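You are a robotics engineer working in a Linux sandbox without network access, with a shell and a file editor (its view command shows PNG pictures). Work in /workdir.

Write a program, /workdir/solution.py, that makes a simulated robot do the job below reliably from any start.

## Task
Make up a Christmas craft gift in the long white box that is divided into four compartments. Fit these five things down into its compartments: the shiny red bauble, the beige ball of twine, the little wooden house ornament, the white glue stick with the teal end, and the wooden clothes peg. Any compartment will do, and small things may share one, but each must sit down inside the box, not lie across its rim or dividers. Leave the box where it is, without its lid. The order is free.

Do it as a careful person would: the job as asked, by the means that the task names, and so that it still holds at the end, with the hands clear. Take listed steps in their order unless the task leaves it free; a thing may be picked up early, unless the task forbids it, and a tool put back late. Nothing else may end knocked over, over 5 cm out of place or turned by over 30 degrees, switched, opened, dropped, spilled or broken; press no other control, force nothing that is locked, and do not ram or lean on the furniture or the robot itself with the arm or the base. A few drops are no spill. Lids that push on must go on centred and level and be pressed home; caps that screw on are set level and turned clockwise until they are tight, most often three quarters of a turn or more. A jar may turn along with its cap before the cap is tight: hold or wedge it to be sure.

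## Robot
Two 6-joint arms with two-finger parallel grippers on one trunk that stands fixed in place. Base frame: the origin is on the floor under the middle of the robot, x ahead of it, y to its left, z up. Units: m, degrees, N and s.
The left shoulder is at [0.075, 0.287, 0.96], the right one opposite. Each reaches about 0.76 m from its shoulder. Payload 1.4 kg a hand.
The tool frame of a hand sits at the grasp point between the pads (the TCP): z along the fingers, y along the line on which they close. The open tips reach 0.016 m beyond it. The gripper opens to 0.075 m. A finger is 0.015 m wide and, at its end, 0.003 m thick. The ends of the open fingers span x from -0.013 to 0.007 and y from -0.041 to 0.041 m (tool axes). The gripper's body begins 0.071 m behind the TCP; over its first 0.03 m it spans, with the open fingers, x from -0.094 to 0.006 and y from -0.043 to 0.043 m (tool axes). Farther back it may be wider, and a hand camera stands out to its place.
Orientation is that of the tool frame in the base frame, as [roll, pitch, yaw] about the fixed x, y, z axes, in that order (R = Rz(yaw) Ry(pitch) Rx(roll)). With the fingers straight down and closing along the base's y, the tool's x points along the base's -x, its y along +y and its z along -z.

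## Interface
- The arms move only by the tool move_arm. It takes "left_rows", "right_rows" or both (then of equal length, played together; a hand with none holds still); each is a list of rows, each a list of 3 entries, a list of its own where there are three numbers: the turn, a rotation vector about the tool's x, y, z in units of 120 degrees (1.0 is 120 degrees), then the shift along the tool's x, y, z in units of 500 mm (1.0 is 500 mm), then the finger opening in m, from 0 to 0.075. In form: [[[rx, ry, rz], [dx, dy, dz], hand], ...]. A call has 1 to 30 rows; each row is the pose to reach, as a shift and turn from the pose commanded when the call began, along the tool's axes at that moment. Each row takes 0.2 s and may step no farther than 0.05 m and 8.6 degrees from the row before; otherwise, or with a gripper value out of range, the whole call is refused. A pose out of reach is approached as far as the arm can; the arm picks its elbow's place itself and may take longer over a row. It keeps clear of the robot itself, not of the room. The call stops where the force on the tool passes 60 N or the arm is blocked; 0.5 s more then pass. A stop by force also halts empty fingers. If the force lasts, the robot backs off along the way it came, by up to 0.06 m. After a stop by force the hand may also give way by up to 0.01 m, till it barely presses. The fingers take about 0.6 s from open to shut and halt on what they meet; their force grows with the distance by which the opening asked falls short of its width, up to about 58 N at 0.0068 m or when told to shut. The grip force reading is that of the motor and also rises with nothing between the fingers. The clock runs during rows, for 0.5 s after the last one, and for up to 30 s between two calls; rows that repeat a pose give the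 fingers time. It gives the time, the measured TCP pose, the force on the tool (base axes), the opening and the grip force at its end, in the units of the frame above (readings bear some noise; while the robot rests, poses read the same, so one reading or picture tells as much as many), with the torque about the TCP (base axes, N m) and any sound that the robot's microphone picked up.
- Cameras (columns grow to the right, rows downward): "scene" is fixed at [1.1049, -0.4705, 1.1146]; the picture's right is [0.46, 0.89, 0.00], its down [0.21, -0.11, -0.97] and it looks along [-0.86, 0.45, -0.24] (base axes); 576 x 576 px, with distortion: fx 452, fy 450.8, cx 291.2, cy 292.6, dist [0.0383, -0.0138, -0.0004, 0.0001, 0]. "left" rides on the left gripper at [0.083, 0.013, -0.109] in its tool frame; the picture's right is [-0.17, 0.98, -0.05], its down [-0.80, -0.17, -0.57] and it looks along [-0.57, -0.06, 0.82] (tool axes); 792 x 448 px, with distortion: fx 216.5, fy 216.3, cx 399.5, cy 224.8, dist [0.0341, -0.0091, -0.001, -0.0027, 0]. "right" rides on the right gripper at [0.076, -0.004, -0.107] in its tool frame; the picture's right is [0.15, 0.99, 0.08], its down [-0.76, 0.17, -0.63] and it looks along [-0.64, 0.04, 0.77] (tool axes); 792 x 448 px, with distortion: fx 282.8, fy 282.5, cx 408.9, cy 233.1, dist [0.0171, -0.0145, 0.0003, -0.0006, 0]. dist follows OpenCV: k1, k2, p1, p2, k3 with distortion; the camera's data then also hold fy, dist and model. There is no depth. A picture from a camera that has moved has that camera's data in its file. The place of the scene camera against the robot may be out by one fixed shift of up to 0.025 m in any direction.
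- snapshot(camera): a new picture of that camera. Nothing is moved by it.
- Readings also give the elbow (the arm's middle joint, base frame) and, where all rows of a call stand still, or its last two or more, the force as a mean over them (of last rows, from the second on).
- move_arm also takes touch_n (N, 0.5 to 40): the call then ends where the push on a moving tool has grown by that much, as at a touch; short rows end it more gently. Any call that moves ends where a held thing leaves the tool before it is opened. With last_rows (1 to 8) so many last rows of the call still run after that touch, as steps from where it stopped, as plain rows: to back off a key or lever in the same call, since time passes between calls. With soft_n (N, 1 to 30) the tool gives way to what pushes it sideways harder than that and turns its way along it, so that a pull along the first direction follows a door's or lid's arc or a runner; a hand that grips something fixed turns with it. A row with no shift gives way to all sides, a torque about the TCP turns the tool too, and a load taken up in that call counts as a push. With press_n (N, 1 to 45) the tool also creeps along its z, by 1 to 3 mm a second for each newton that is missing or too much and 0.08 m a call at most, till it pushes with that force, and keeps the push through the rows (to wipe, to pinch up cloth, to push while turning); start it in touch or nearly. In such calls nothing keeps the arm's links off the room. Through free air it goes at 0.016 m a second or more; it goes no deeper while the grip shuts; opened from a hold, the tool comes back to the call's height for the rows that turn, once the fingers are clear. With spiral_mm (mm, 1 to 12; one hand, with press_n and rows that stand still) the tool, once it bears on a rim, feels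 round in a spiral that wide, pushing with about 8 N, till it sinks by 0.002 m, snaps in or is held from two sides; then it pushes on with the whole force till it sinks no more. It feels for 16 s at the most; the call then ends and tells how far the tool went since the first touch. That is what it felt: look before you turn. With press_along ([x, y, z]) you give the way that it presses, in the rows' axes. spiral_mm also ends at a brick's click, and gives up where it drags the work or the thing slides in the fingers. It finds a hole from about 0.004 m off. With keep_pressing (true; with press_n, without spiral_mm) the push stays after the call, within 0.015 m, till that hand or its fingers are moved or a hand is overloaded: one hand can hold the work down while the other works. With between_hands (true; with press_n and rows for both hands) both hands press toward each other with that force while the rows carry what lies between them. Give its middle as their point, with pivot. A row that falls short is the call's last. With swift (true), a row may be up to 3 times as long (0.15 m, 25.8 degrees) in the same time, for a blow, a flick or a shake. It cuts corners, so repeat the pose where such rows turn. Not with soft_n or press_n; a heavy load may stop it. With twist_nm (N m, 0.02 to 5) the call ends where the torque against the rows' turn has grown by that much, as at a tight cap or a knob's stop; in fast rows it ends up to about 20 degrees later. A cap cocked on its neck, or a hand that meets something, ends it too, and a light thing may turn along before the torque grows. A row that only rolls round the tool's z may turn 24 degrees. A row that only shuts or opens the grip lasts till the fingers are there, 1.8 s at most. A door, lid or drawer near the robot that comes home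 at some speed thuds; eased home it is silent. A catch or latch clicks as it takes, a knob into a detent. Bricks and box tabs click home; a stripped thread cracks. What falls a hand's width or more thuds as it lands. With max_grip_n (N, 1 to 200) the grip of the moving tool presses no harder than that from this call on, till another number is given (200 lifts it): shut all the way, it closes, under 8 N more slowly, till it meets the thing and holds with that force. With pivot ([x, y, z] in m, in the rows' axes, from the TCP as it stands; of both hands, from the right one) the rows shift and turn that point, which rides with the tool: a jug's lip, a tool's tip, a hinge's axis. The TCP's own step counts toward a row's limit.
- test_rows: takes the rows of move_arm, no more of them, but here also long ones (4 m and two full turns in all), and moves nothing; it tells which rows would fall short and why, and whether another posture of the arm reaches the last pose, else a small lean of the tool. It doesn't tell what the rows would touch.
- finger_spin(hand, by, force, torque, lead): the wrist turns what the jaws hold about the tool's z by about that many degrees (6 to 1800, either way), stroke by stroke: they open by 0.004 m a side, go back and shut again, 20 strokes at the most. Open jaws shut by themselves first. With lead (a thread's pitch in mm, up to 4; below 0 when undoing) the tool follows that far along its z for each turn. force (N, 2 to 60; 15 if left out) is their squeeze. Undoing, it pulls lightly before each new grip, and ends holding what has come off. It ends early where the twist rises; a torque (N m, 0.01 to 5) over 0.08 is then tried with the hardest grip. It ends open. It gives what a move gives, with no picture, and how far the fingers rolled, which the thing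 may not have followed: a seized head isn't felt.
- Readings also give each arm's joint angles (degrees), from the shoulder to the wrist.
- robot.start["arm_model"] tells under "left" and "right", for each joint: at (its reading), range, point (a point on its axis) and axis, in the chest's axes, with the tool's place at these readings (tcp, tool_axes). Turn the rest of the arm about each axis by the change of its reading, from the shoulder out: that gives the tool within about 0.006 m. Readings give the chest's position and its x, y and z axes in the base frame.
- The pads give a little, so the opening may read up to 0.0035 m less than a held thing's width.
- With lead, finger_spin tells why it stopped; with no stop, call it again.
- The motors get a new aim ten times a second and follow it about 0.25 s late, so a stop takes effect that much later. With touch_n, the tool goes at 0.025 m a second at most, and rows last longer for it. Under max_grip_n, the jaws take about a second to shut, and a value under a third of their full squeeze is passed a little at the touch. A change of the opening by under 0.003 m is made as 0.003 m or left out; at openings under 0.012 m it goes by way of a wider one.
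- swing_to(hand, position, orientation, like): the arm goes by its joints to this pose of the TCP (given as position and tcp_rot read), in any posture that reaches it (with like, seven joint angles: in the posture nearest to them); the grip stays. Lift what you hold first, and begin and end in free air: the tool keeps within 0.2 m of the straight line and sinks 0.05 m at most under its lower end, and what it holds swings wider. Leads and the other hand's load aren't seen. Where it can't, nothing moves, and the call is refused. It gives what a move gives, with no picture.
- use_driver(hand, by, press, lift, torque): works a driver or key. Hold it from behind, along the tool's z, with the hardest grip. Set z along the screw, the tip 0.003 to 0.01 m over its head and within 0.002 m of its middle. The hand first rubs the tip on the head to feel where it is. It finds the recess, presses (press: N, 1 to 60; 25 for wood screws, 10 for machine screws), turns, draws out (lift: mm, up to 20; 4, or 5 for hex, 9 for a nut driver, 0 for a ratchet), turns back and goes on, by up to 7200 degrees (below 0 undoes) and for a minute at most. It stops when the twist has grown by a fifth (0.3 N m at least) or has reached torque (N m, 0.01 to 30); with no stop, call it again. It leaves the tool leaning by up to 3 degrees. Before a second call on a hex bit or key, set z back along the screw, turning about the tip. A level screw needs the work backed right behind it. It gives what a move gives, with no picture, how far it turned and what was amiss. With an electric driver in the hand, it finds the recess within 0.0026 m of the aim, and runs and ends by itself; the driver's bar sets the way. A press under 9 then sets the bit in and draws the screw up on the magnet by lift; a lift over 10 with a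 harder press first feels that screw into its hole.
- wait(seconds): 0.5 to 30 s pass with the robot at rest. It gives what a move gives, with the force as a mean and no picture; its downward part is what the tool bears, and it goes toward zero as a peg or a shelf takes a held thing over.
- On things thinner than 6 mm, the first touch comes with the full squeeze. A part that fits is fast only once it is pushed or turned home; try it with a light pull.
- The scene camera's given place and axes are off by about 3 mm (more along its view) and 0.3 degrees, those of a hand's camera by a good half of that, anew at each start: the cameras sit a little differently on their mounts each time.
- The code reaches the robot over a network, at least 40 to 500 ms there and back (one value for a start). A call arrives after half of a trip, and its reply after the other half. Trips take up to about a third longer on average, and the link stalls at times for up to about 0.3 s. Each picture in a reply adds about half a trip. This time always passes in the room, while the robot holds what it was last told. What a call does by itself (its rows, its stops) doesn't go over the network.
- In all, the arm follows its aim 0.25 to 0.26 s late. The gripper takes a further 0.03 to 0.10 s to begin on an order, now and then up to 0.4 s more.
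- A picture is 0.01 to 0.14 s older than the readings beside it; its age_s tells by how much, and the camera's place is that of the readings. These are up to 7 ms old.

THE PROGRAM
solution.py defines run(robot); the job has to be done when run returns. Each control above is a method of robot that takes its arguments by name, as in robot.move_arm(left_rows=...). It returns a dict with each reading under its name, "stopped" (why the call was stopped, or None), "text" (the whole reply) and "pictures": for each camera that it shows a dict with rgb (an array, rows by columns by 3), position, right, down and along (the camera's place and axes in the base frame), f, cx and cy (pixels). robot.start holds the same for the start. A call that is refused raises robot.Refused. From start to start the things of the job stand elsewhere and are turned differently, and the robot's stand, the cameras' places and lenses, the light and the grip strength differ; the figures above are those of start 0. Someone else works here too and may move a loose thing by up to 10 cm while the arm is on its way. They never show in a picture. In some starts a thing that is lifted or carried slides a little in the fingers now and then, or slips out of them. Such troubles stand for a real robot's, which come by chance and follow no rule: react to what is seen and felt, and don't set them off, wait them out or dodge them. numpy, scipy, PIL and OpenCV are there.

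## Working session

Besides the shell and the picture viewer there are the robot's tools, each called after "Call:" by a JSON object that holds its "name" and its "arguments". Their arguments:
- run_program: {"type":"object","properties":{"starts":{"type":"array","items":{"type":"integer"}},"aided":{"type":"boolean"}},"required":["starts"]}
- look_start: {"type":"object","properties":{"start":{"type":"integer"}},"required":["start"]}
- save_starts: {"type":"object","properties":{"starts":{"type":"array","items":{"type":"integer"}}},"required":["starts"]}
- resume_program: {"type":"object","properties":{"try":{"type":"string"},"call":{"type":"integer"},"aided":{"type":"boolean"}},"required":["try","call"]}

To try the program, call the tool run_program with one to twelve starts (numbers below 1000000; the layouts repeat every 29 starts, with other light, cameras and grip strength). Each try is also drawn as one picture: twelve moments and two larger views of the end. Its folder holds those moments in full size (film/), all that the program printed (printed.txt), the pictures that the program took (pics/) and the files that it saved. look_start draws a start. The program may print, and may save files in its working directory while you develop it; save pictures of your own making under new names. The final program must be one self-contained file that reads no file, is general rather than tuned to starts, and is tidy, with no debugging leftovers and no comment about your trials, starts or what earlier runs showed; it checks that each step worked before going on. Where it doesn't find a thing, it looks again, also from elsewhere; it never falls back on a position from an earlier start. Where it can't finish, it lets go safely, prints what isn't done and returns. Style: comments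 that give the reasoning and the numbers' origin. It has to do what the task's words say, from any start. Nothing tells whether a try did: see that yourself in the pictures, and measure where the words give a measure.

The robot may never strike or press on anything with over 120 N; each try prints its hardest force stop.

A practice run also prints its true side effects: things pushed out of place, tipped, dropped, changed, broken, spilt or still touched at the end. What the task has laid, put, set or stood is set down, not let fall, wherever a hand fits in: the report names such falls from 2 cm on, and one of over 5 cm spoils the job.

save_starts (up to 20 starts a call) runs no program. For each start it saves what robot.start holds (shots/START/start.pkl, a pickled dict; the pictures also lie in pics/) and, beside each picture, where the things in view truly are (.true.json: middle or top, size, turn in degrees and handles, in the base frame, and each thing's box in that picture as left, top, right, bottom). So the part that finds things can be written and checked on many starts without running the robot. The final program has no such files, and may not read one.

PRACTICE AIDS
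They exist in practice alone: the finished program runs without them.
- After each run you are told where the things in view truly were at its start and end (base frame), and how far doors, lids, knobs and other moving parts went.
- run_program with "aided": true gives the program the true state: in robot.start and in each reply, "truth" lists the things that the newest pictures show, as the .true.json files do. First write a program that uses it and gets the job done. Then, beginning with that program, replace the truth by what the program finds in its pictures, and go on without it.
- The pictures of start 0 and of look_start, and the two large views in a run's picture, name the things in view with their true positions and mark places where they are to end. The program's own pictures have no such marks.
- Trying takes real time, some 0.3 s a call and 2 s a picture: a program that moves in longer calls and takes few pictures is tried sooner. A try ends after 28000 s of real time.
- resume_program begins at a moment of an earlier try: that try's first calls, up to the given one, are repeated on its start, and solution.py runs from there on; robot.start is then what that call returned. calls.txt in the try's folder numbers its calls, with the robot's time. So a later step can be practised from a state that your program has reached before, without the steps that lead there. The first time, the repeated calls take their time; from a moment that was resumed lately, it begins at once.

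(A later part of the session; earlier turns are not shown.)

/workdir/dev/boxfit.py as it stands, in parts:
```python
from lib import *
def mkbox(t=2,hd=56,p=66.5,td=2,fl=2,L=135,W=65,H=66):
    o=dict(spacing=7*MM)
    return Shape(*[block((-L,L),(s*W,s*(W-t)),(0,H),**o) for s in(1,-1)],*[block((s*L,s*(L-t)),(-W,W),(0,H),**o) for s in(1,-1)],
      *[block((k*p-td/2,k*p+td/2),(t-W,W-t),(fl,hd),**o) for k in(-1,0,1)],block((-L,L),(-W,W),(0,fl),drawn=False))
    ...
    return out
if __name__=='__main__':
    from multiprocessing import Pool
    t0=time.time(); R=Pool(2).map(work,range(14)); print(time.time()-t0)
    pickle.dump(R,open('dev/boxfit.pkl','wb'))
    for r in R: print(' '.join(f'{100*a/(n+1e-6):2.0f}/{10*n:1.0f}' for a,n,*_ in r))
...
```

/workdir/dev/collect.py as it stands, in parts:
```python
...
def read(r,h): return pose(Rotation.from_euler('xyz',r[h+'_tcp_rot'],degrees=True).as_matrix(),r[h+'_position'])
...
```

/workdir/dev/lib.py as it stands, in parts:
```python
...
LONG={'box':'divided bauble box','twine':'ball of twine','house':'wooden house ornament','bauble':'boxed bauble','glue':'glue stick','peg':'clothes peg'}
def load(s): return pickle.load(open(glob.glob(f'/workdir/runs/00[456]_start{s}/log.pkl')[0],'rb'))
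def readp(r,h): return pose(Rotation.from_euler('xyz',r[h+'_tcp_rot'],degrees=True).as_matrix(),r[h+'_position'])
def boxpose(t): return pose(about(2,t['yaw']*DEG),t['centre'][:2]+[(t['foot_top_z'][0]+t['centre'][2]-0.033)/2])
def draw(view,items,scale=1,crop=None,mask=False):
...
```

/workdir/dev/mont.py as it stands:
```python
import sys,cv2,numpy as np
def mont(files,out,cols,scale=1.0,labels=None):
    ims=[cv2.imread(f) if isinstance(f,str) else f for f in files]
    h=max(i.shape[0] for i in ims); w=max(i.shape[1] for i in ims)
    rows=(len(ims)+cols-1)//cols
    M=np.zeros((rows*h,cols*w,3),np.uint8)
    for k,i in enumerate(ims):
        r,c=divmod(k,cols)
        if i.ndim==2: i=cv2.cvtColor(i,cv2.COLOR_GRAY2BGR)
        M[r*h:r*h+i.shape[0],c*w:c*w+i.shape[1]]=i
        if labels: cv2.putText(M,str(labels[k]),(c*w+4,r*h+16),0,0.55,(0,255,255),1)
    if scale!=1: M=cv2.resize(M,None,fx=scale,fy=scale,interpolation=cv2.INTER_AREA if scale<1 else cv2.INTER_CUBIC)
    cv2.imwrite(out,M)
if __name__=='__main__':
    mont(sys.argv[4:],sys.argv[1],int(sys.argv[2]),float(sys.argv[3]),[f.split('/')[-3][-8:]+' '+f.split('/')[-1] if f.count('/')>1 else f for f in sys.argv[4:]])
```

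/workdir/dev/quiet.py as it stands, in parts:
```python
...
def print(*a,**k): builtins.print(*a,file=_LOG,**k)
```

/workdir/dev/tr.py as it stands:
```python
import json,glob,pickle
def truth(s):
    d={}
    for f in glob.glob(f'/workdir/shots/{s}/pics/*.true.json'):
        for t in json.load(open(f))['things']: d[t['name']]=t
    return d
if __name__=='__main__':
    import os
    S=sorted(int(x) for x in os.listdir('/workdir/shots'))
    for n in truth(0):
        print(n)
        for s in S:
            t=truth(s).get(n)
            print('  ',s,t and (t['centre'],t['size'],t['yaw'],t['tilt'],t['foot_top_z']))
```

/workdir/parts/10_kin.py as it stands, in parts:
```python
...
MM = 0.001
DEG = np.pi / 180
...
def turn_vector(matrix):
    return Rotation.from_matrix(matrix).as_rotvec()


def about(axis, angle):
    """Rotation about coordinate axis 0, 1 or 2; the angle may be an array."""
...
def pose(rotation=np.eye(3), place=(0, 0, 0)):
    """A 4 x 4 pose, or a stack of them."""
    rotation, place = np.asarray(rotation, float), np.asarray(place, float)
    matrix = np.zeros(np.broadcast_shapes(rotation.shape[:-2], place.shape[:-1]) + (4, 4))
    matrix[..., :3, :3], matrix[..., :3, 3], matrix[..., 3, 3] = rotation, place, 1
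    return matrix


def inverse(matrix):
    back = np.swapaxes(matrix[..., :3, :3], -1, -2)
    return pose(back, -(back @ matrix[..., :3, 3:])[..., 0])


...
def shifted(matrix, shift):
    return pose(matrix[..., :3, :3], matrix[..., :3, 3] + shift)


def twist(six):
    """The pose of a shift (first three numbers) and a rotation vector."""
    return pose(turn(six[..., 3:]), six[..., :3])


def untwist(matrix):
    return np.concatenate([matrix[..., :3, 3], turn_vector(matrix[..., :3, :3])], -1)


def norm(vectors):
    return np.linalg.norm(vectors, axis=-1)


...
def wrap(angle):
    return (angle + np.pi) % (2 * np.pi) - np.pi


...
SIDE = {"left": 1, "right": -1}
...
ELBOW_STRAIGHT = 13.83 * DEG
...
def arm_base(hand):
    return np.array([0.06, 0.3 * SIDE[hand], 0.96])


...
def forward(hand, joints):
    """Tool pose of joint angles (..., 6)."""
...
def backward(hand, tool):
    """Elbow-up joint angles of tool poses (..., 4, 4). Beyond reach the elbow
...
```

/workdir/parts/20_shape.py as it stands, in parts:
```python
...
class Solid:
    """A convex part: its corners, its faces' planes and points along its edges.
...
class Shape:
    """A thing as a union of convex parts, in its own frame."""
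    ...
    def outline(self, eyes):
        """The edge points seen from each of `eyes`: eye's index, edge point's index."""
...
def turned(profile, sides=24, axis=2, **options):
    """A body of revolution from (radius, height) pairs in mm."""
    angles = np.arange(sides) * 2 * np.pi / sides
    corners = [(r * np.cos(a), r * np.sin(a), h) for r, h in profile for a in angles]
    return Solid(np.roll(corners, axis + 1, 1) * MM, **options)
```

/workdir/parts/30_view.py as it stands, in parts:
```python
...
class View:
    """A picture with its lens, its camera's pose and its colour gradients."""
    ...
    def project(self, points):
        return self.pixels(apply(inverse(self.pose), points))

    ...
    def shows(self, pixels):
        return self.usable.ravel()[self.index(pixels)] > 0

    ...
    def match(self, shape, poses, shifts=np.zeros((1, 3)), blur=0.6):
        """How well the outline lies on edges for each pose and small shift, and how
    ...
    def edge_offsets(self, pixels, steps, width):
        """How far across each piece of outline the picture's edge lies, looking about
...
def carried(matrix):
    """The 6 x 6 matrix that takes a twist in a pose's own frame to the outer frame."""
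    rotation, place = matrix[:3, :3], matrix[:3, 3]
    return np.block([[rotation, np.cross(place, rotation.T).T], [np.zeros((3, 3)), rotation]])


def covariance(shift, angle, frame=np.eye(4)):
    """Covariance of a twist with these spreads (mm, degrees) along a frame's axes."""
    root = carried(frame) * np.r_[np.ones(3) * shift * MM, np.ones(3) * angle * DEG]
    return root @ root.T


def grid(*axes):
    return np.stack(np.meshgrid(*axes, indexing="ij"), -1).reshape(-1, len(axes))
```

View /workdir/dev/m1.png

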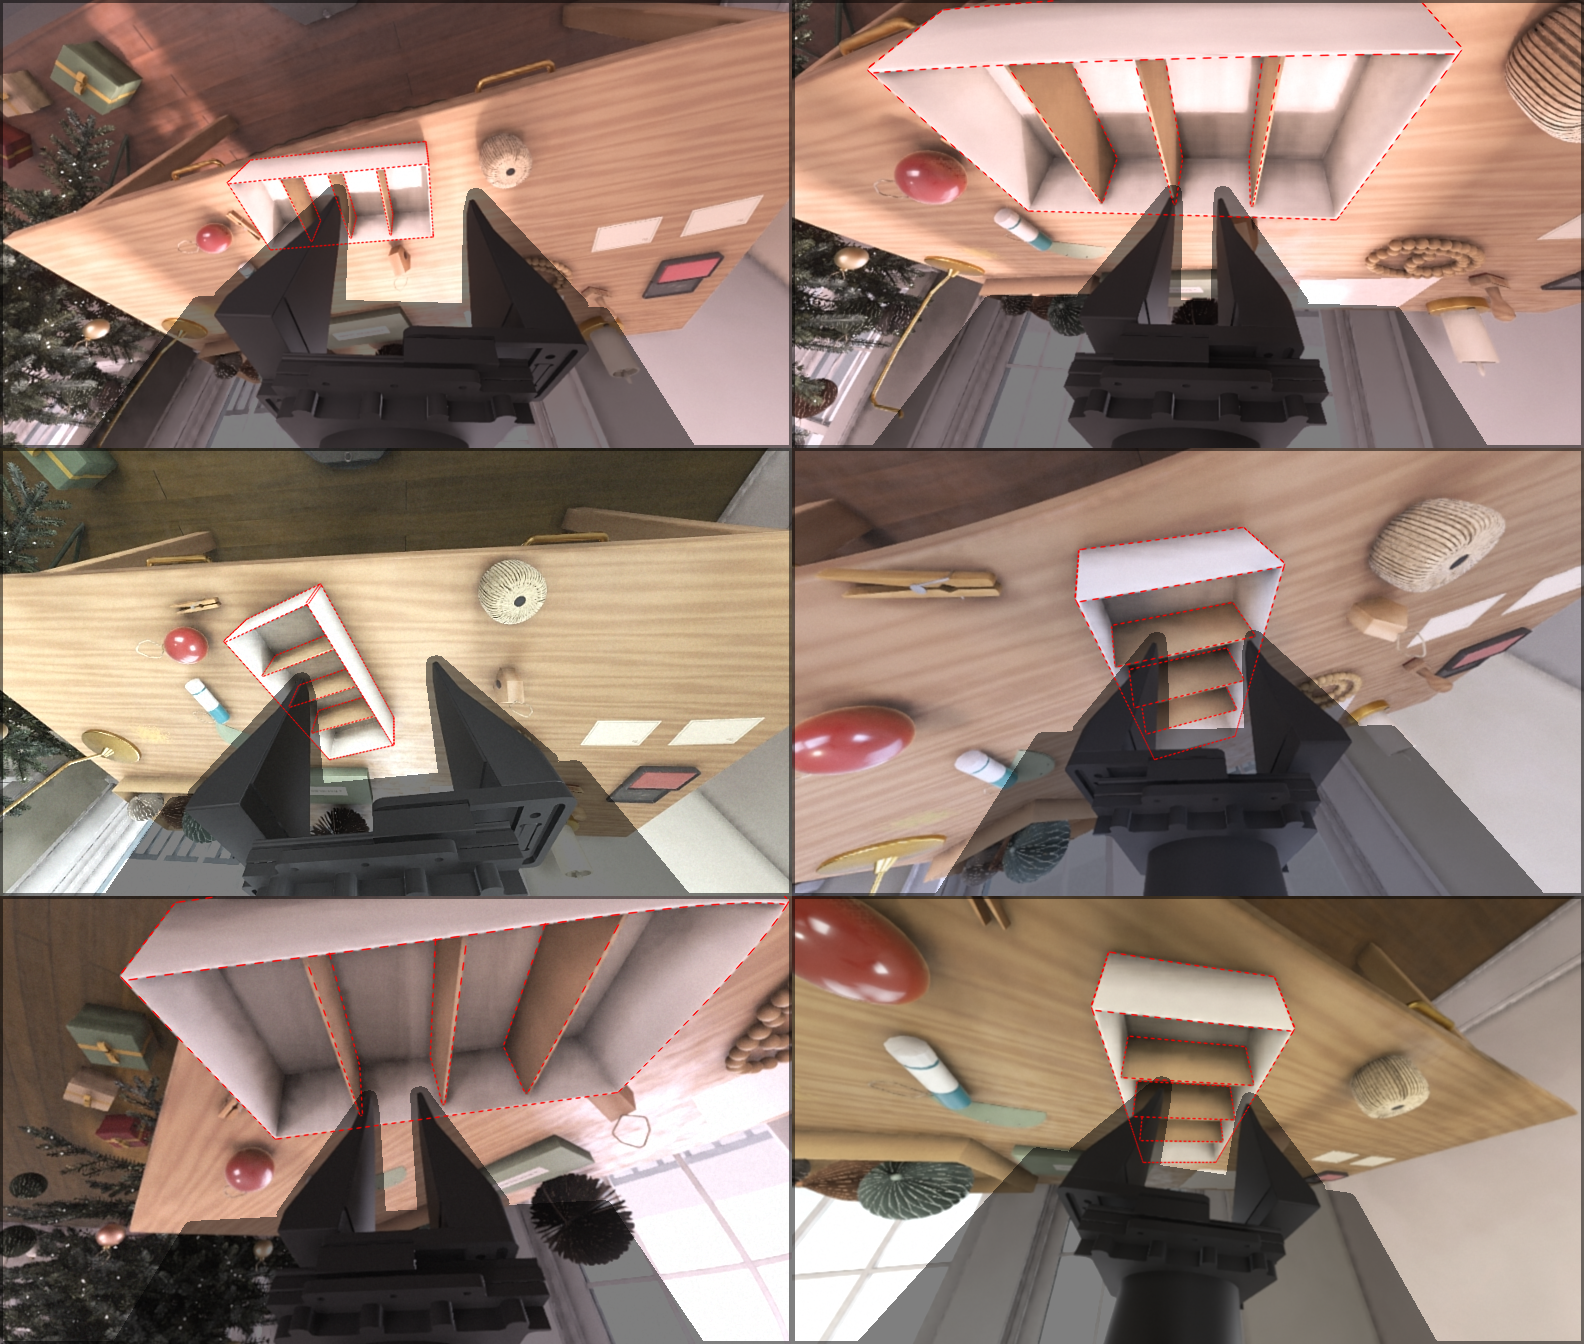

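```bash
cd /workdir; export OMP_NUM_THREADS=1 OPENBLAS_NUM_THREADS=1; sed -i '1i import os; os.environ["OMP_NUM_THREADS"]=os.environ["OPENBLAS_NUM_THREADS"]="1"' dev/lib.py
cat > dev/dims.py <<'E'
from lib import *
def refine_dims(mk,P,obs,spread,iters=4,free=None,widths=(1,0.7,0.7),step=0.4):
    """obs: list of [views,pose]; coordinate ascent on the sharp score"""
    def score(P,upd=False):
        sh=mk(**P); tot=[]
        for o in obs:
            W,_=fit(o[0],sh,o[1],spread,widths)
            if upd:o[1]=W
            for v in o[0]:
                _,pt,px,st=v.outline(sh,W[None]); k=v.shows(px)
                if k.sum()<5: continue
                _,off,tr=v.edge_offsets(px[k],st[k],1.0)
                tot.append(np.average(tr*np.exp(-0.5*(off/0.6)**2),weights=norm(st[k])))
        return np.mean(tot)
    for it in range(iters):
        b=score(P,True)
        for k in free or P:
            lo,hi=[score({**P,k:P[k]+d}) for d in(-step,step)]
            c=2*b-lo-hi; d=np.clip(step*0.5*(hi-lo)/c,-2*step,2*step) if c>0 else np.sign(hi-lo)*2*step
            P={**P,k:round(float(P[k]+d),2)}; b=score(P,True)
        print(round(b,4),P,flush=True)
    return P
if __name__=='__main__':
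    from boxfit import mkbox
    R=pickle.load(open('dev/boxfit.pkl','rb')); obs=[]
    for s in range(0,14):
        for l,r in list(zip(load(s)['log'],R[s]))[s%2::2]:
            if l['tag']=='box' and r[0]>0.3:
                v=View(l['pic']);v.usable=r[4];v.lab=None;obs.append([[v],r[2]])
    print(len(obs))
    refine_dims(mkbox,dict(t=2,hd=56,p=66.5,td=2,fl=2,W=65,H=66),obs,covariance(10,3),4)
E
python3 dev/dims.py &
cat > dev/armerr.py <<'E'
from lib import *
R=pickle.load(open('dev/boxfit.pkl','rb'))
for s in (0,4):
    d=load(s);B=boxpose(d['truth'][LONG['box']])
    for l,r in zip(d['log'],R[s]):
        if r[1]<0.45 or r[0]/r[1]<0.42: continue
        h=l['h'];T=readp(l['move'],h);C=View(l['pic']).pose
        Tt=B@inverse(r[2])@T
        q=backward(h,T)
        print(s,h[0],l['tag'][:6].ljust(6),np.round(q/DEG),'dp',np.round((Tt-T)[:3,3]/MM,1),'dr',np.round(turn_vector(Tt[:3,:3]@T[:3,:3].T)/DEG,1),'dq',np.round((backward(h,Tt)-q)/DEG,1))
E
python3 dev/armerr.py; wait
```

```text
0 l survey [-10.  10.  84.  85.   0.  -1.] dp [3.3 4.7 2.6] dr [ 0.1  2.5 -3.1] dq [ 0.7  2.9 -3.7  3.2  0.3  3.8]
0 l survey [-10.  36.  51.  85.  -0.   5.] dp [-0.3  2.6  2.1] dr [ 0.7  2.5 -3.1] dq [ 0.1  3.8 -6.7  5.4  0.1  3.2]
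0 l survey [-31.  35.  54.  85.   1. -31.] dp [-1.5  9.  -2.7] dr [ 1.4  1.9 -3. ] dq [ 0.7  1.4 -1.5  2.4  0.   3.7]
0 l ball o [ -2.   2. 113.  55.   1. -54.] dp [-6.5  0.2 -0.2] dr [ 0.4  2.3 -3.1] dq [-0.2  1.2 -1.4  2.6  0.2  2.9]
0 l wooden [-3. 43. 55. 72. -0. 42.] dp [3.1 3.2 1.3] dr [ 0.3  2.7 -3.2] dq [ 0.3  4.6 -8.3  6.4  0.3  3.4]
0 l wooden [-3. 43. 66. 56. -1. 42.] dp [ 3.3  4.  -0. ] dr [ 0.5  2.8 -3.2] dq [ 0.4  3.8 -6.8  5.8  0.4  3.6]
0 l box    [-38.  26.  99.  36.   2. -53.] dp [-1.4 10.8 -6.1] dr [ 2.5  1.8 -3.3] dq [ 0.9  1.7 -1.7  3.2  0.5  4.3]
0 l box    [-39.  26.  99.  35.   2. -53.] dp [-0.8 11.4 -6. ] dr [ 2.5  1.8 -3.2] dq [ 1.1  1.6 -1.8  3.2  0.5  4.3]
0 l box    [-41.  37.  82.  43.  -1.  35.] dp [ 2.5  7.5 -4.1] dr [ 2.9  1.4 -3.2] dq [ 0.6  1.9 -2.5  3.5 -0.   4. ]
0 l again  [-11.  11.  84.  85.  -0.  -0.] dp [2.2 3.8 1. ] dr [ 0.1  2.3 -3.2] dq [ 0.4  2.5 -2.9  2.7  0.3  3.6]
0 r survey [10. 11. 84. 85. -0.  0.] dp [-2.2 -0.3 -4.6] dr [1.5 1.  1.5] dq [-0.6  0.1  1.1 -0.4 -1.6 -2.2]
0 r survey [10. 36. 51. 86.  0. -5.] dp [-4.3  0.7 -5.4] dr [1.2 1.2 1.7] dq [-0.3 -0.6  2.2 -0.7 -1.6 -1.8]
0 r survey [32. 35. 54. 85. -0. 31.] dp [-2.  -4.1 -4.8] dr [0.6 1.4 1.9] dq [-0.7 -0.2  1.6 -0.5 -1.4 -2.5]
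0 r clothe [ 33.   5. 109.  56.   1. -41.] dp [-0.9 -2.5 -5.7] dr [0.1 1.2 1.6] dq [-0.7  0.5  0.7 -0.2 -1.1 -2.2]
0 r box    [41. 29. 93. 38. -1. 28.] dp [-1.6 -4.3 -4.8] dr [-1.1  1.2  2. ] dq [-0.4  1.  -0.7  1.3 -0.7 -2.3]
0 r box    [41. 28. 94. 38. -1. 27.] dp [-1.3 -4.  -5. ] dr [-1.2  1.3  2.1] dq [-0.4  1.2 -1.   1.6 -0.8 -2.3]
0 r box    [ 46.  39.  79.  42.   1. -59.] dp [-0.1 -4.6 -6.8] dr [-1.1  0.6  1.9] dq [-0.4  0.4  0.6  0.1 -0.5 -2.3]
0 r again  [10. 11. 83. 85.  0. -0.] dp [-2.5  0.1 -4.5] dr [1.4 1.  1.6] dq [-0.5 -0.   1.2 -0.4 -1.5 -2.1]
4 l survey [-10.  10.  84.  85.   0.  -1.] dp [1.6 0.5 0.9] dr [ 0.7 -1.6 -1.1] dq [-0.5 -1.   0.7 -1.2 -1.   0.5]
4 l survey [-9. 35. 52. 86.  0.  5.] dp [ 1.  -1.   1.5] dr [ 0.8 -1.3 -1.1] dq [-0.6 -1.1  1.4 -1.5 -0.9  0.6]
4 l survey [-32.  35.  53.  85.   0. -31.] dp [-0.2 -2.  -1. ] dr [ 0.7 -2.  -0.7] dq [-0.9 -1.4  2.3 -2.2 -1.7 -0.1]
4 l ball o [-13.  31.  79.  61.  -1.  60.] dp [-0.9 -4.2  1. ] dr [ 0.5 -1.4 -0.8] dq [-0.9 -1.3  2.  -1.9 -0.8  0.1]
4 l box    [-42.  36.  88.  37.   2. -83.] dp [-0.9 -2.1 -0.1] dr [ 1.3 -1.7 -0.5] dq [-1.  -0.1 -0.  -0.2 -2.1  0.2]
4 l box    [-42.  35.  88.  36.   2. -83.] dp [-1.1 -2.3 -0.3] dr [ 1.4 -1.6 -0.5] dq [-1.  -0.  -0.2  0.1 -2.2  0.2]
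4 l box    [-41.  45.  69.  47.  -0.   8.] dp [-1.6 -4.7  0.5] dr [ 0.9 -2.  -0.5] dq [-1.2 -0.4  0.9 -1.3 -2.1  0. ]
4 l again  [-11.  11.  84.  85.  -0.  -0.] dp [ 1.6 -0.3  0.6] dr [ 0.8 -1.6 -1.2] dq [-0.7 -1.   0.8 -1.3 -1.1  0.5]
4 r survey [10. 11. 84. 85. -0.  0.] dp [-7.7  6.  -4.7] dr [ 0.2 -0.4  1.3] dq [ 1.4 -2.   3.4 -1.8 -0.2  0.1]
4 r survey [ 9. 36. 53. 85. -0. -6.] dp [-1.9  0.  -2.4] dr [0.7 1.3 2.2] dq [-0.2  0.8 -0.6  1.1 -1.2 -2.3]
4 r survey [32. 35. 54. 85. -0. 31.] dp [-1.1 -5.6 -3.9] dr [0.3 1.6 2.1] dq [-0.9  0.3  0.6  0.3 -1.3 -2.9]
4 r boxed  [ -1.  15. 100.  56.   0.  -7.] dp [-0.3  1.6 -3.3] dr [1.  1.4 2.2] dq [-0.1  1.4 -1.   1.1 -1.3 -2.1]
4 r boxed  [ -2.  18. 111.  35.   0.  -7.] dp [ 0.6  1.7 -1.6] dr [0.5 1.2 2.5] dq [ 0.1  1.2 -1.3  1.3 -1.  -2.3]
4 r clothe [ 26.  12. 104.  55.   0. -26.] dp [ 0.4 -3.3 -5.7] dr [0.3 1.4 1.9] dq [-0.9  0.9  0.2  0.  -1.3 -2.7]
4 r clothe [ 25.  15. 115.  34.   1. -27.] dp [ 0.5 -0.6 -3.4] dr [-0.8  2.   2.4] dq [-0.2  1.9 -1.9  2.1 -0.8 -2.5]
4 r box    [ 37.  25. 101.  34.   0.  -3.] dp [-0.6 -4.6 -4. ] dr [-0.9  1.5  2.5] dq [-0.6  1.  -0.8  1.5 -1.2 -2.9]
4 r box    [ 36.  24. 102.  34.   0.  -4.] dp [-0.3 -5.1 -3.8] dr [-1.   1.5  2.4] dq [-0.7  1.  -0.9  1.6 -1.1 -2.9]
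4 r box    [31. 32. 93. 35. -2. 81.] dp [-2.2 -2.4 -3.9] dr [-0.8  1.5  2.4] dq [-0.4  1.4 -1.7  2.2 -0.9 -2.6]
4 r again  [11. 11. 83. 85. -0.  0.] dp [-8.4  7.  -4.6] dr [ 0.1 -0.6  1.5] dq [ 1.8 -2.3  3.6 -2.   0.   0.2]
41
0.7195 {'t': 1.64, 'hd': 56.8, 'p': 67.3, 'td': 2.8, 'fl': 1.83, 'W': 64.28, 'H': 65.2}
0.7372 {'t': 1.52, 'hd': 56.76, 'p': 67.14, 'td': 2.74, 'fl': 1.13, 'W': 64.47, 'H': 65.37}
0.7438 {'t': 1.56, 'hd': 56.87, 'p': 67.05, 'td': 2.46, 'fl': 1.1, 'W': 64.51, 'H': 65.27}
0.7481 {'t': 1.56, 'hd': 57.05, 'p': 67.07, 'td': 2.31, 'fl': 1.06, 'W': 64.57, 'H': 65.34}
```

```bash
cd /workdir; sed -i 's/def mkbox(t=2,hd=56,p=66.5,td=2,fl=2,L=135,W=65,H=66)/def mkbox(t=1.6,hd=57,p=67,td=2.2,fl=1.3,L=135,W=64.7,H=65.5)/' dev/boxfit.py; python3 dev/boxfit.py >/dev/null
cat > dev/armerr2.py <<'E'
from lib import *
from scipy.optimize import minimize
R=pickle.load(open('dev/boxfit.pkl','rb'))
def jac(h,q):
    T=forward(h,q); return untwist(inverse(T)@forward(h,q+1e-5*np.eye(6))).T/1e-5
G=[]
for s in range(14):
    d=load(s);B=boxpose(d['truth'][LONG['box']])
    for h in SIDE:
        g=[]
        for l,r in zip(d['log'],R[s]):
            if l['h']!=h or r[1]<0.3 or r[0]/r[1]<0.45: continue
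            T=readp(l['move'],h);Tt=B@inverse(r[2])@T;q=backward(h,T);J=jac(h,q)
            A=carried(inverse(T)@r[2]); C=A@np.linalg.inv(r[3]+1e-3*np.eye(6))@A.T
            a=np.sin([q[1],q[1]+q[2]-ELBOW_STRAIGHT,q[1]+q[2]+q[3]]); tau=np.array([0,a@[1,.6,.15],a@[0,.6,.15],a[2],0,0])
            W=carried(inverse(T)@pose(place=arm_base(h)))
            F=dict(j=J[:,:4],jw=J[:,4:],tp=np.eye(6)[:,:3],tr=np.eye(6)[:,3:],bp=W[:,:3],br=W[:,3:],sag=J*tau,gain=J*(q-[0,.5,1.4,1,0,0]),lag=J*(l['cmd']-q)/DEG)
            g.append((untwist(inverse(T)@Tt),C,F,T,l['tag'],s,h))
        G.append(g)
keys=list(G[0][0][2]); un=dict(tp=MM,bp=MM)
def K(g,p):
    F=np.vstack([np.hstack([x[2][k]*v*un.get(k,DEG) for k,v in zip(keys,p)]) for x in g]); M=F@F.T
    for i,x in enumerate(g): M[6*i:6*i+6,6*i:6*i+6]+=x[1]*p[-3]**2+np.diag([(p[-2]*MM)**2]*3+[(p[-1]*DEG)**2]*3)
    return M
def nll(lp):
    t=0
    for g in G:
        M=K(g,np.exp(lp));y=np.concatenate([x[0] for x in g]); t+=y@np.linalg.solve(M,y)+np.linalg.slogdet(M)[1]
    return t
p=np.exp(minimize(nll,np.log([1,1,3,2,1,.3,.5,.2,.1,1,.5,.1]),method='L-BFGS-B').x)
print(dict(zip(keys+['meas','np','nr'],p.round(2).tolist())))
E=[]
for g in G:
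    M=K(g,p);y=np.concatenate([x[0] for x in g]); tr=np.repeat([x[4]=='survey' for x in g],6)
    for i,x in enumerate(g):
        if x[4] in('survey','again'): continue
        e=x[0]-M[6*i:6*i+6][:,tr]@np.linalg.solve(M[tr][:,tr],y[tr]); Rm=x[3][:3,:3]
        E.append(np.r_[Rm@e[:3]/MM,Rm@e[3:]/DEG,x[4]=='box'])
E=np.array(E)
for b in(0,1): e=E[E[:,6]==b,:6]; print(len(e),'mean',e.mean(0),'sd',e.std(0),'max',abs(e).max(0))
Y=np.array([np.r_[x[3][:3,:3]@x[0][:3]/MM,x[3][:3,:3]@x[0][3:]/DEG] for g in G for x in g]);print('raw',Y.mean(0),Y.std(0),abs(Y).max(0))
E
python3 dev/armerr2.py
```

```text
{'j': 1.05, 'jw': 1.85, 'tp': 1.07, 'tr': 0.21, 'bp': 4.97, 'br': 0.79, 'sag': 0.97, 'gain': 0.09, 'lag': 0.05, 'meas': 0.87, 'np': 2.88, 'nr': 0.08}
74 mean [-1.23 -0.52 -0.31 -0.1   0.23 -0.02] sd [8.23 3.49 1.64 0.27 0.35 0.19] max [66.1  15.62  3.55  0.69  1.53  0.66]
82 mean [-0.76 -0.59 -0.17  0.02  0.28 -0.03] sd [2.75 2.89 2.64 0.47 0.23 0.2 ] max [ 7.16  9.03 10.34  0.83  1.07  0.74]
raw [-1.65  1.2  -2.42  0.1   0.28  0.21] [4.87 5.45 3.61 1.46 2.03 2.31] [65.33 28.35 14.01  5.94  7.16  4.77]
```

```bash
cd /workdir; python3 - <<'E'
s=open('dev/armerr2.py').read()
s=s.replace("p=np.exp(minimize(","""p=np.array([1,2,2,.3,3,.5,1,.2,.1,1.5,1,.15])
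for g in G:
    while True:
        M=np.linalg.inv(K(g,p));y=np.concatenate([x[0] for x in g]);a=M@y
        z=[a[6*i:6*i+6]@np.linalg.solve(M[6*i:6*i+6,6*i:6*i+6],a[6*i:6*i+6]) for i in range(len(g))]
        i=int(np.argmax(z))
        if z[i]<14: break
        print('drop',g[i][4:],round(z[i])); g.pop(i)
p=np.exp(minimize(""")
s=s.replace("F=dict(j=J[:,:4],jw=J[:,4:],","F=dict(j1=J[:,:1],j2=J[:,1:2],j3=J[:,2:3],j4=J[:,3:4],j5=J[:,4:5],j6=J[:,5:],").replace("[1,2,2,.3,3,","[1,1,1,1,2,2,2,.3,3,").replace("[1,1,3,2,1,.3,","[1,1,1,1,2,2,3,.3,3,.3,")
open('dev/armerr2.py','w').write(s)
E
python3 dev/armerr2.py
```

```text
drop ('wooden house ornament lo', 2, 'left') 2292
drop ('ball of twine hi', 5, 'left') 28
drop ('wooden house ornament lo', 5, 'left') 18
drop ('wooden house ornament hi', 5, 'left') 16
drop ('box', 5, 'left') 20
drop ('box', 11, 'right') 16
{'j1': 0.0, 'j2': 0.28, 'j3': 0.0, 'j4': 2.09, 'j5': 1.24, 'j6': 2.39, 'tp': 1.48, 'tr': 0.21, 'bp': 5.97, 'br': 0.74, 'sag': 0.83, 'gain': 0.05, 'lag': 0.1, 'meas': 1.05, 'np': 0.55, 'nr': 0.07}
70 mean [-0.63 -0.57 -0.14 -0.08  0.12  0.  ] sd [1.77 2.3  1.4  0.25 0.31 0.19] max [4.5  7.25 3.97 0.68 0.78 0.66]
80 mean [-1.33 -0.92 -0.13 -0.02  0.17  0.01] sd [2.28 2.01 2.17 0.36 0.25 0.15] max [7.69 8.24 9.63 0.98 0.97 0.7 ]
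raw [-1.26  1.   -2.25  0.05  0.19  0.21] [2.42 4.69 3.37 1.36 1.92 2.33] [10.13 23.85 14.01  5.89  6.19  4.77]
```

```bash
cd /workdir
cat > dev/cams.py <<'E'
exec(open('/workdir/dev/armerr2.py').read().split("p=np.exp(minimize(")[0])
p=np.array([.2,.3,.2,2.1,1.3,2.4,1.5,.2,6,.75,.8,.05,.1,1,.55,.07])
out=[]
for s in range(14):
    d=load(s);o=[]
    for l in d['log']:
        h=l['h'];g=G[2*s+(h=='right')];a=np.linalg.solve(K(g,p),np.concatenate([x[0] for x in g]))
        T=readp(l['move'],h);q=backward(h,T);J=jac(h,q)
        sn=np.sin([q[1],q[1]+q[2]-ELBOW_STRAIGHT,q[1]+q[2]+q[3]]); tau=np.array([0,sn@[1,.6,.15],sn@[0,.6,.15],sn[2],0,0]);W=carried(inverse(T)@pose(place=arm_base(h)))
        F=dict(j1=J[:,:1],j2=J[:,1:2],j3=J[:,2:3],j4=J[:,3:4],j5=J[:,4:5],j6=J[:,5:],tp=np.eye(6)[:,:3],tr=np.eye(6)[:,3:],bp=W[:,:3],br=W[:,3:],sag=J*tau,gain=J*(q-[0,.5,1.4,1,0,0]),lag=J*(l['cmd']-q)/DEG)
        M=K(g+[(0,np.zeros((6,6)),F)],p)
        o.append(T@twist(M[-6:,:-6]@a)@inverse(T)@View(l['pic']).pose)
    out.append(o)
pickle.dump(out,open('/workdir/dev/cams.pkl','wb'))
E
python3 dev/cams.py >/dev/null
cat >> dev/lib.py <<'E'
def cview(s,i,d,_c={}):
    if not _c:_c['c']=pickle.load(open('/workdir/dev/cams.pkl','rb'));_c['b']=pickle.load(open('/workdir/dev/boxfit.pkl','rb'))
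    v=View(d['log'][i]['pic']);v.pose=_c['c'][s][i];v.usable=_c['b'][s][i][4].copy();return v
def tru(d,i,n):
    for j in list(range(i,-1,-1)):
        for t in d['log'][j]['truth']:
            if t['name']==LONG[n]: return t
    return d['truth'][LONG[n]]
E
cat > dev/shapes0.py <<'E'
from lib import *
def mkhouse(w=20,d=12,e=32,h=52): return Shape(Solid(np.array([(x,y,z) for x,z in((w,0),(-w,0),(w,e),(-w,e),(0,h)) for y in(d,-d)])*MM,3*MM,creases=True))
def mktwine(r0=19,r1=26.5,r2=30,r3=31,H=59): return Shape(turned([(r0,0),(r1,5),(r2,15),(r3,H/2),(r2,H-15),(r1,H-5),(r0,H)]))
def mkbauble(r=27.5): return Shape(turned([(r*np.cos(a),27.5+r*np.sin(a)) for a in np.arange(-82.5,83,15)*DEG],spacing=9*MM))
def mkglue(r=12.2,L=48.5):
    s=turned([(r,-L),(r,L)],axis=0,sides=16); return Shape(Solid(s.corners+[0,0,.0125],4*MM))
def mkpeg(L=36,w0=4,w1=6.2,h=10): return Shape(Solid(np.array([(x,y*sg,z) for x,y in((-L,w1),(L,w0)) for sg in(1,-1) for z in(0,h)])*MM,3*MM))
MK=dict(house=mkhouse,twine=mktwine,bauble=mkbauble,glue=mkglue,peg=mkpeg)
def tpose(d,i,n):
    t=tru(d,i,n);z=boxpose(d['truth'][LONG['box']])[2,3]
    T=pose(about(2,(t['yaw']+dict(glue=90).get(n,0))*DEG),t['centre'][:2]+[z])
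    if n=='bauble': T=T@pose(place=(-0.023,0,0))
    return T
if __name__=='__main__':
    ims=[]
    for s in (0,2,8):
        d=load(s)
        for n in MK:
            i=[k for k,l in enumerate(d['log']) if l['tag']==LONG[n]+' lo'][0]
            v=cview(s,i,d);T=tpose(d,i,n)
            ims.append(draw(v,[(MK[n](),T,(0,255,0))],2.2,(v.project(T[None,:3,3]+[0,0,.025])[0],80)))
    mont(ims,'dev/m1.png',5)
E
python3 dev/shapes0.py
```

```text
(no output)
```

View /workdir/dev/m1.png

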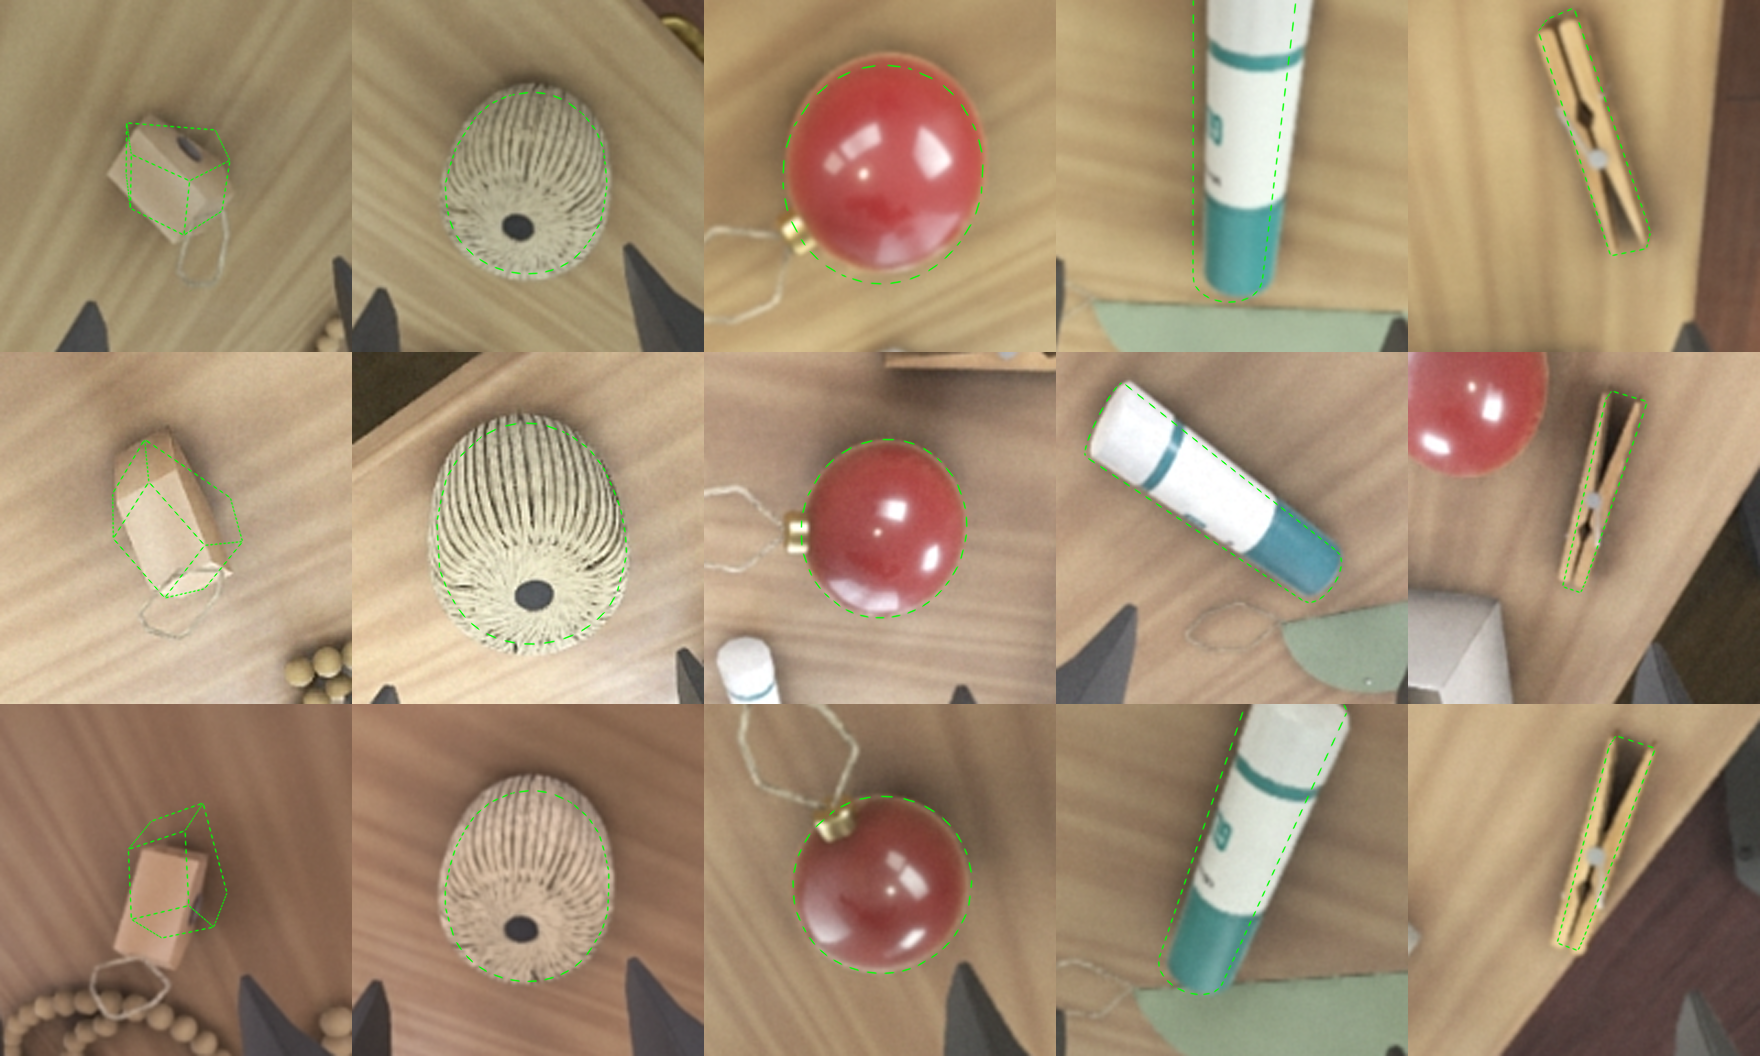

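```bash
cd /workdir; cat > dev/house1.py <<'E'
from lib import *
from tr import truth
C=[]
for s in range(40):
    d=pickle.load(open(f'shots/{s}/start.pkl','rb')); v=View(d['pictures']['scene']); t=truth(s)[LONG['house']]
    c=np.array(t['centre']); r=v.pose[:3,3]-c; k=v.focal[0]/norm(r)
    px=v.project(c[None])[0]
    if not v.shows(px[None])[0]: continue
    C.append((k,s,v,px,wrap(np.arctan2(r[1],r[0])-t['yaw']*DEG)/DEG))
C=sorted(sorted(C,key=lambda c:-c[0])[:10],key=lambda c:c[4])
mont([draw(v,[],330/(2*int(k*.06)),(px,int(k*.06))) for k,s,v,px,a in C],'dev/m1.png',5,1,[f'{c[1]} az {c[4]:.0f}' for c in C])
E
python3 dev/house1.py
```

```text
(no output)
```

View /workdir/dev/m1.png

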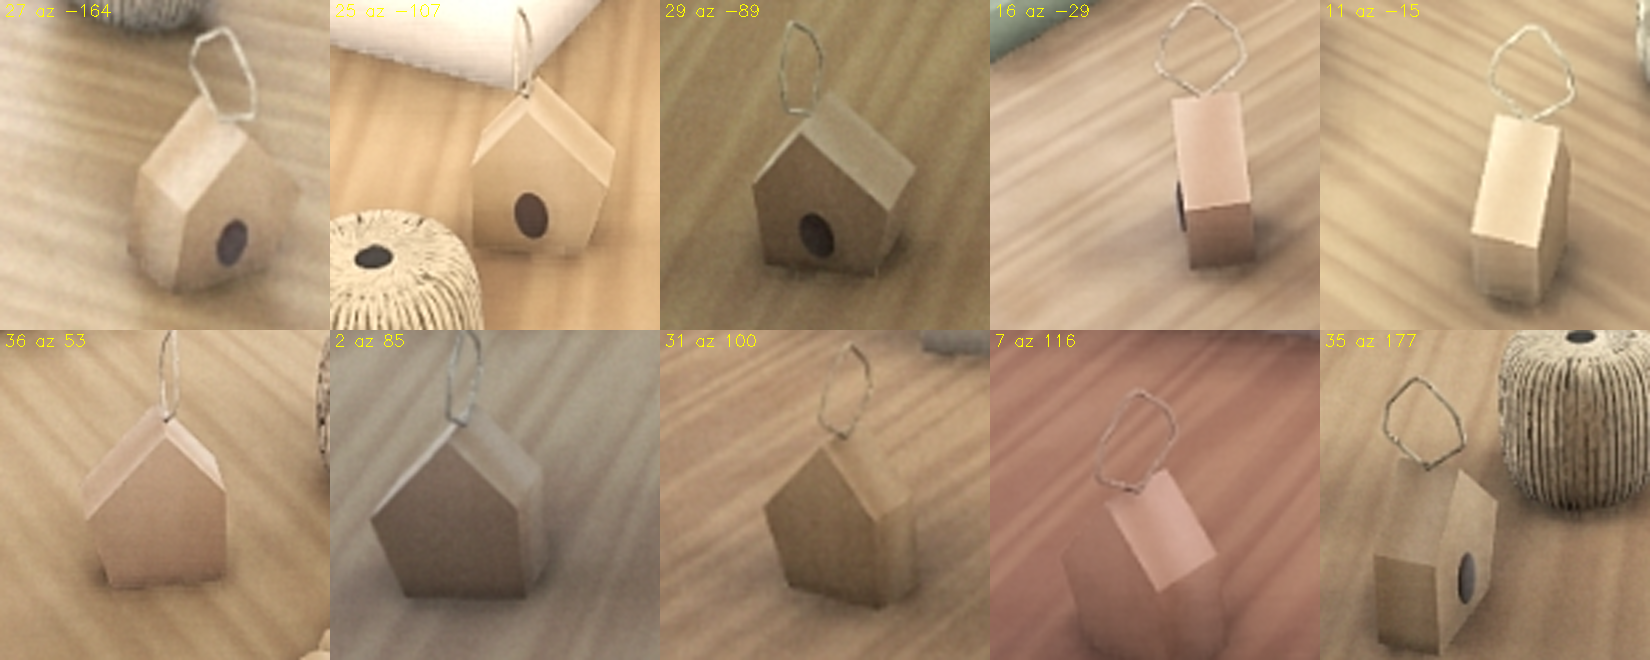

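```bash
cd /workdir; cat > dev/shapes1.py <<'E'
from shapes0 import *
from dims import refine_dims
def mkhouse(b=21,w=26,d=12,e=32,h=60): return Shape(Solid(np.array([(x,y,z) for x,z in((b,0),(-b,0),(w,e),(-w,e),(0,h)) for y in(d,-d)])*MM,3*MM,creases=True))
def mktwine(r0=21,r1=28,r2=30.5,r3=31,H=59): return Shape(turned([(r0,0),(r1,5),(r2,15),(r3,H/2),(r2,H-15),(r1,H-5),(r0,H)],sides=20))
def job(n):
    mk,P=dict(house=(mkhouse,dict(b=21,w=26,d=12,e=32,h=60)),twine=(mktwine,dict(r0=21,r1=28,r2=30.5,r3=31,H=59)),bauble=(mkbauble,dict(r=27.5)),glue=(mkglue,dict(r=12.2,L=48.5)),peg=(mkpeg,dict(L=36,w0=4,w1=6.2,h=10)))[n]
    obs=[];sh=mk();T0=[]
    for s in range(11):
        d=load(s);I=[k for k,l in enumerate(d['log']) if l['tag'].startswith(LONG[n])]
        T=tpose(d,I[-1],n)
        if n=='house':T=T@pose(about(2,-30*DEG))
        for i in I:
            v=cview(s,i,d);Ps=T@pose(about(2,np.arange(-8,9,2)*DEG));S=grid(np.arange(-10,11),np.arange(-10,11),[0])*MM
            sc,_=v.match(sh,Ps,S,1.0);a,b=np.unravel_index(sc.argmax(),sc.shape);v.fields={};v.lab=None
            obs.append([[v],shifted(Ps[a],S[b])]);T0.append(T)
    print(n);P=refine_dims(mk,P,obs,covariance((5,5,.01),np.array([.01,.01,3])),5)
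    print(n,P,np.median([untwist(inverse(t)@o[1])/np.repeat([MM,DEG],3) for t,o in zip(T0,obs)],0))
    return [draw(o[0][0],[(mk(**P),o[1],(0,255,0))],2,(o[0][0].project(o[1][None,:3,3]+[0,0,.02])[0],75)) for o in obs[3:20:4]]
if __name__=='__main__':
    from multiprocessing import Pool
    R=Pool(2).map(job,['house','twine','peg','glue','bauble'],1)
    mont(sum(R[:3],[]),'dev/m1.png',5)
E
python3 dev/shapes1.py | grep -v '^0'
```

```text
twine
house
twine {'r0': 22.5, 'r1': 29.61, 'r2': 32.09, 'r3': 32.63, 'H': 59.77} [-0.36  0.02  0.    0.    0.   -0.77]
glue
house {'b': 18.6, 'w': 27.55, 'd': 11.53, 'e': 28.43, 'h': 57.85} [-1.49 -0.44 -0.    0.   -0.    0.65]
peg
glue {'r': 12.38, 'L': 46.91} [-1.13  1.57 -0.   -0.    0.    0.01]
bauble
peg {'L': 36.34, 'w0': 5.34, 'w1': 6.32, 'h': 6.48} [-0.82 -1.01  0.    0.   -0.   -0.3 ]
```

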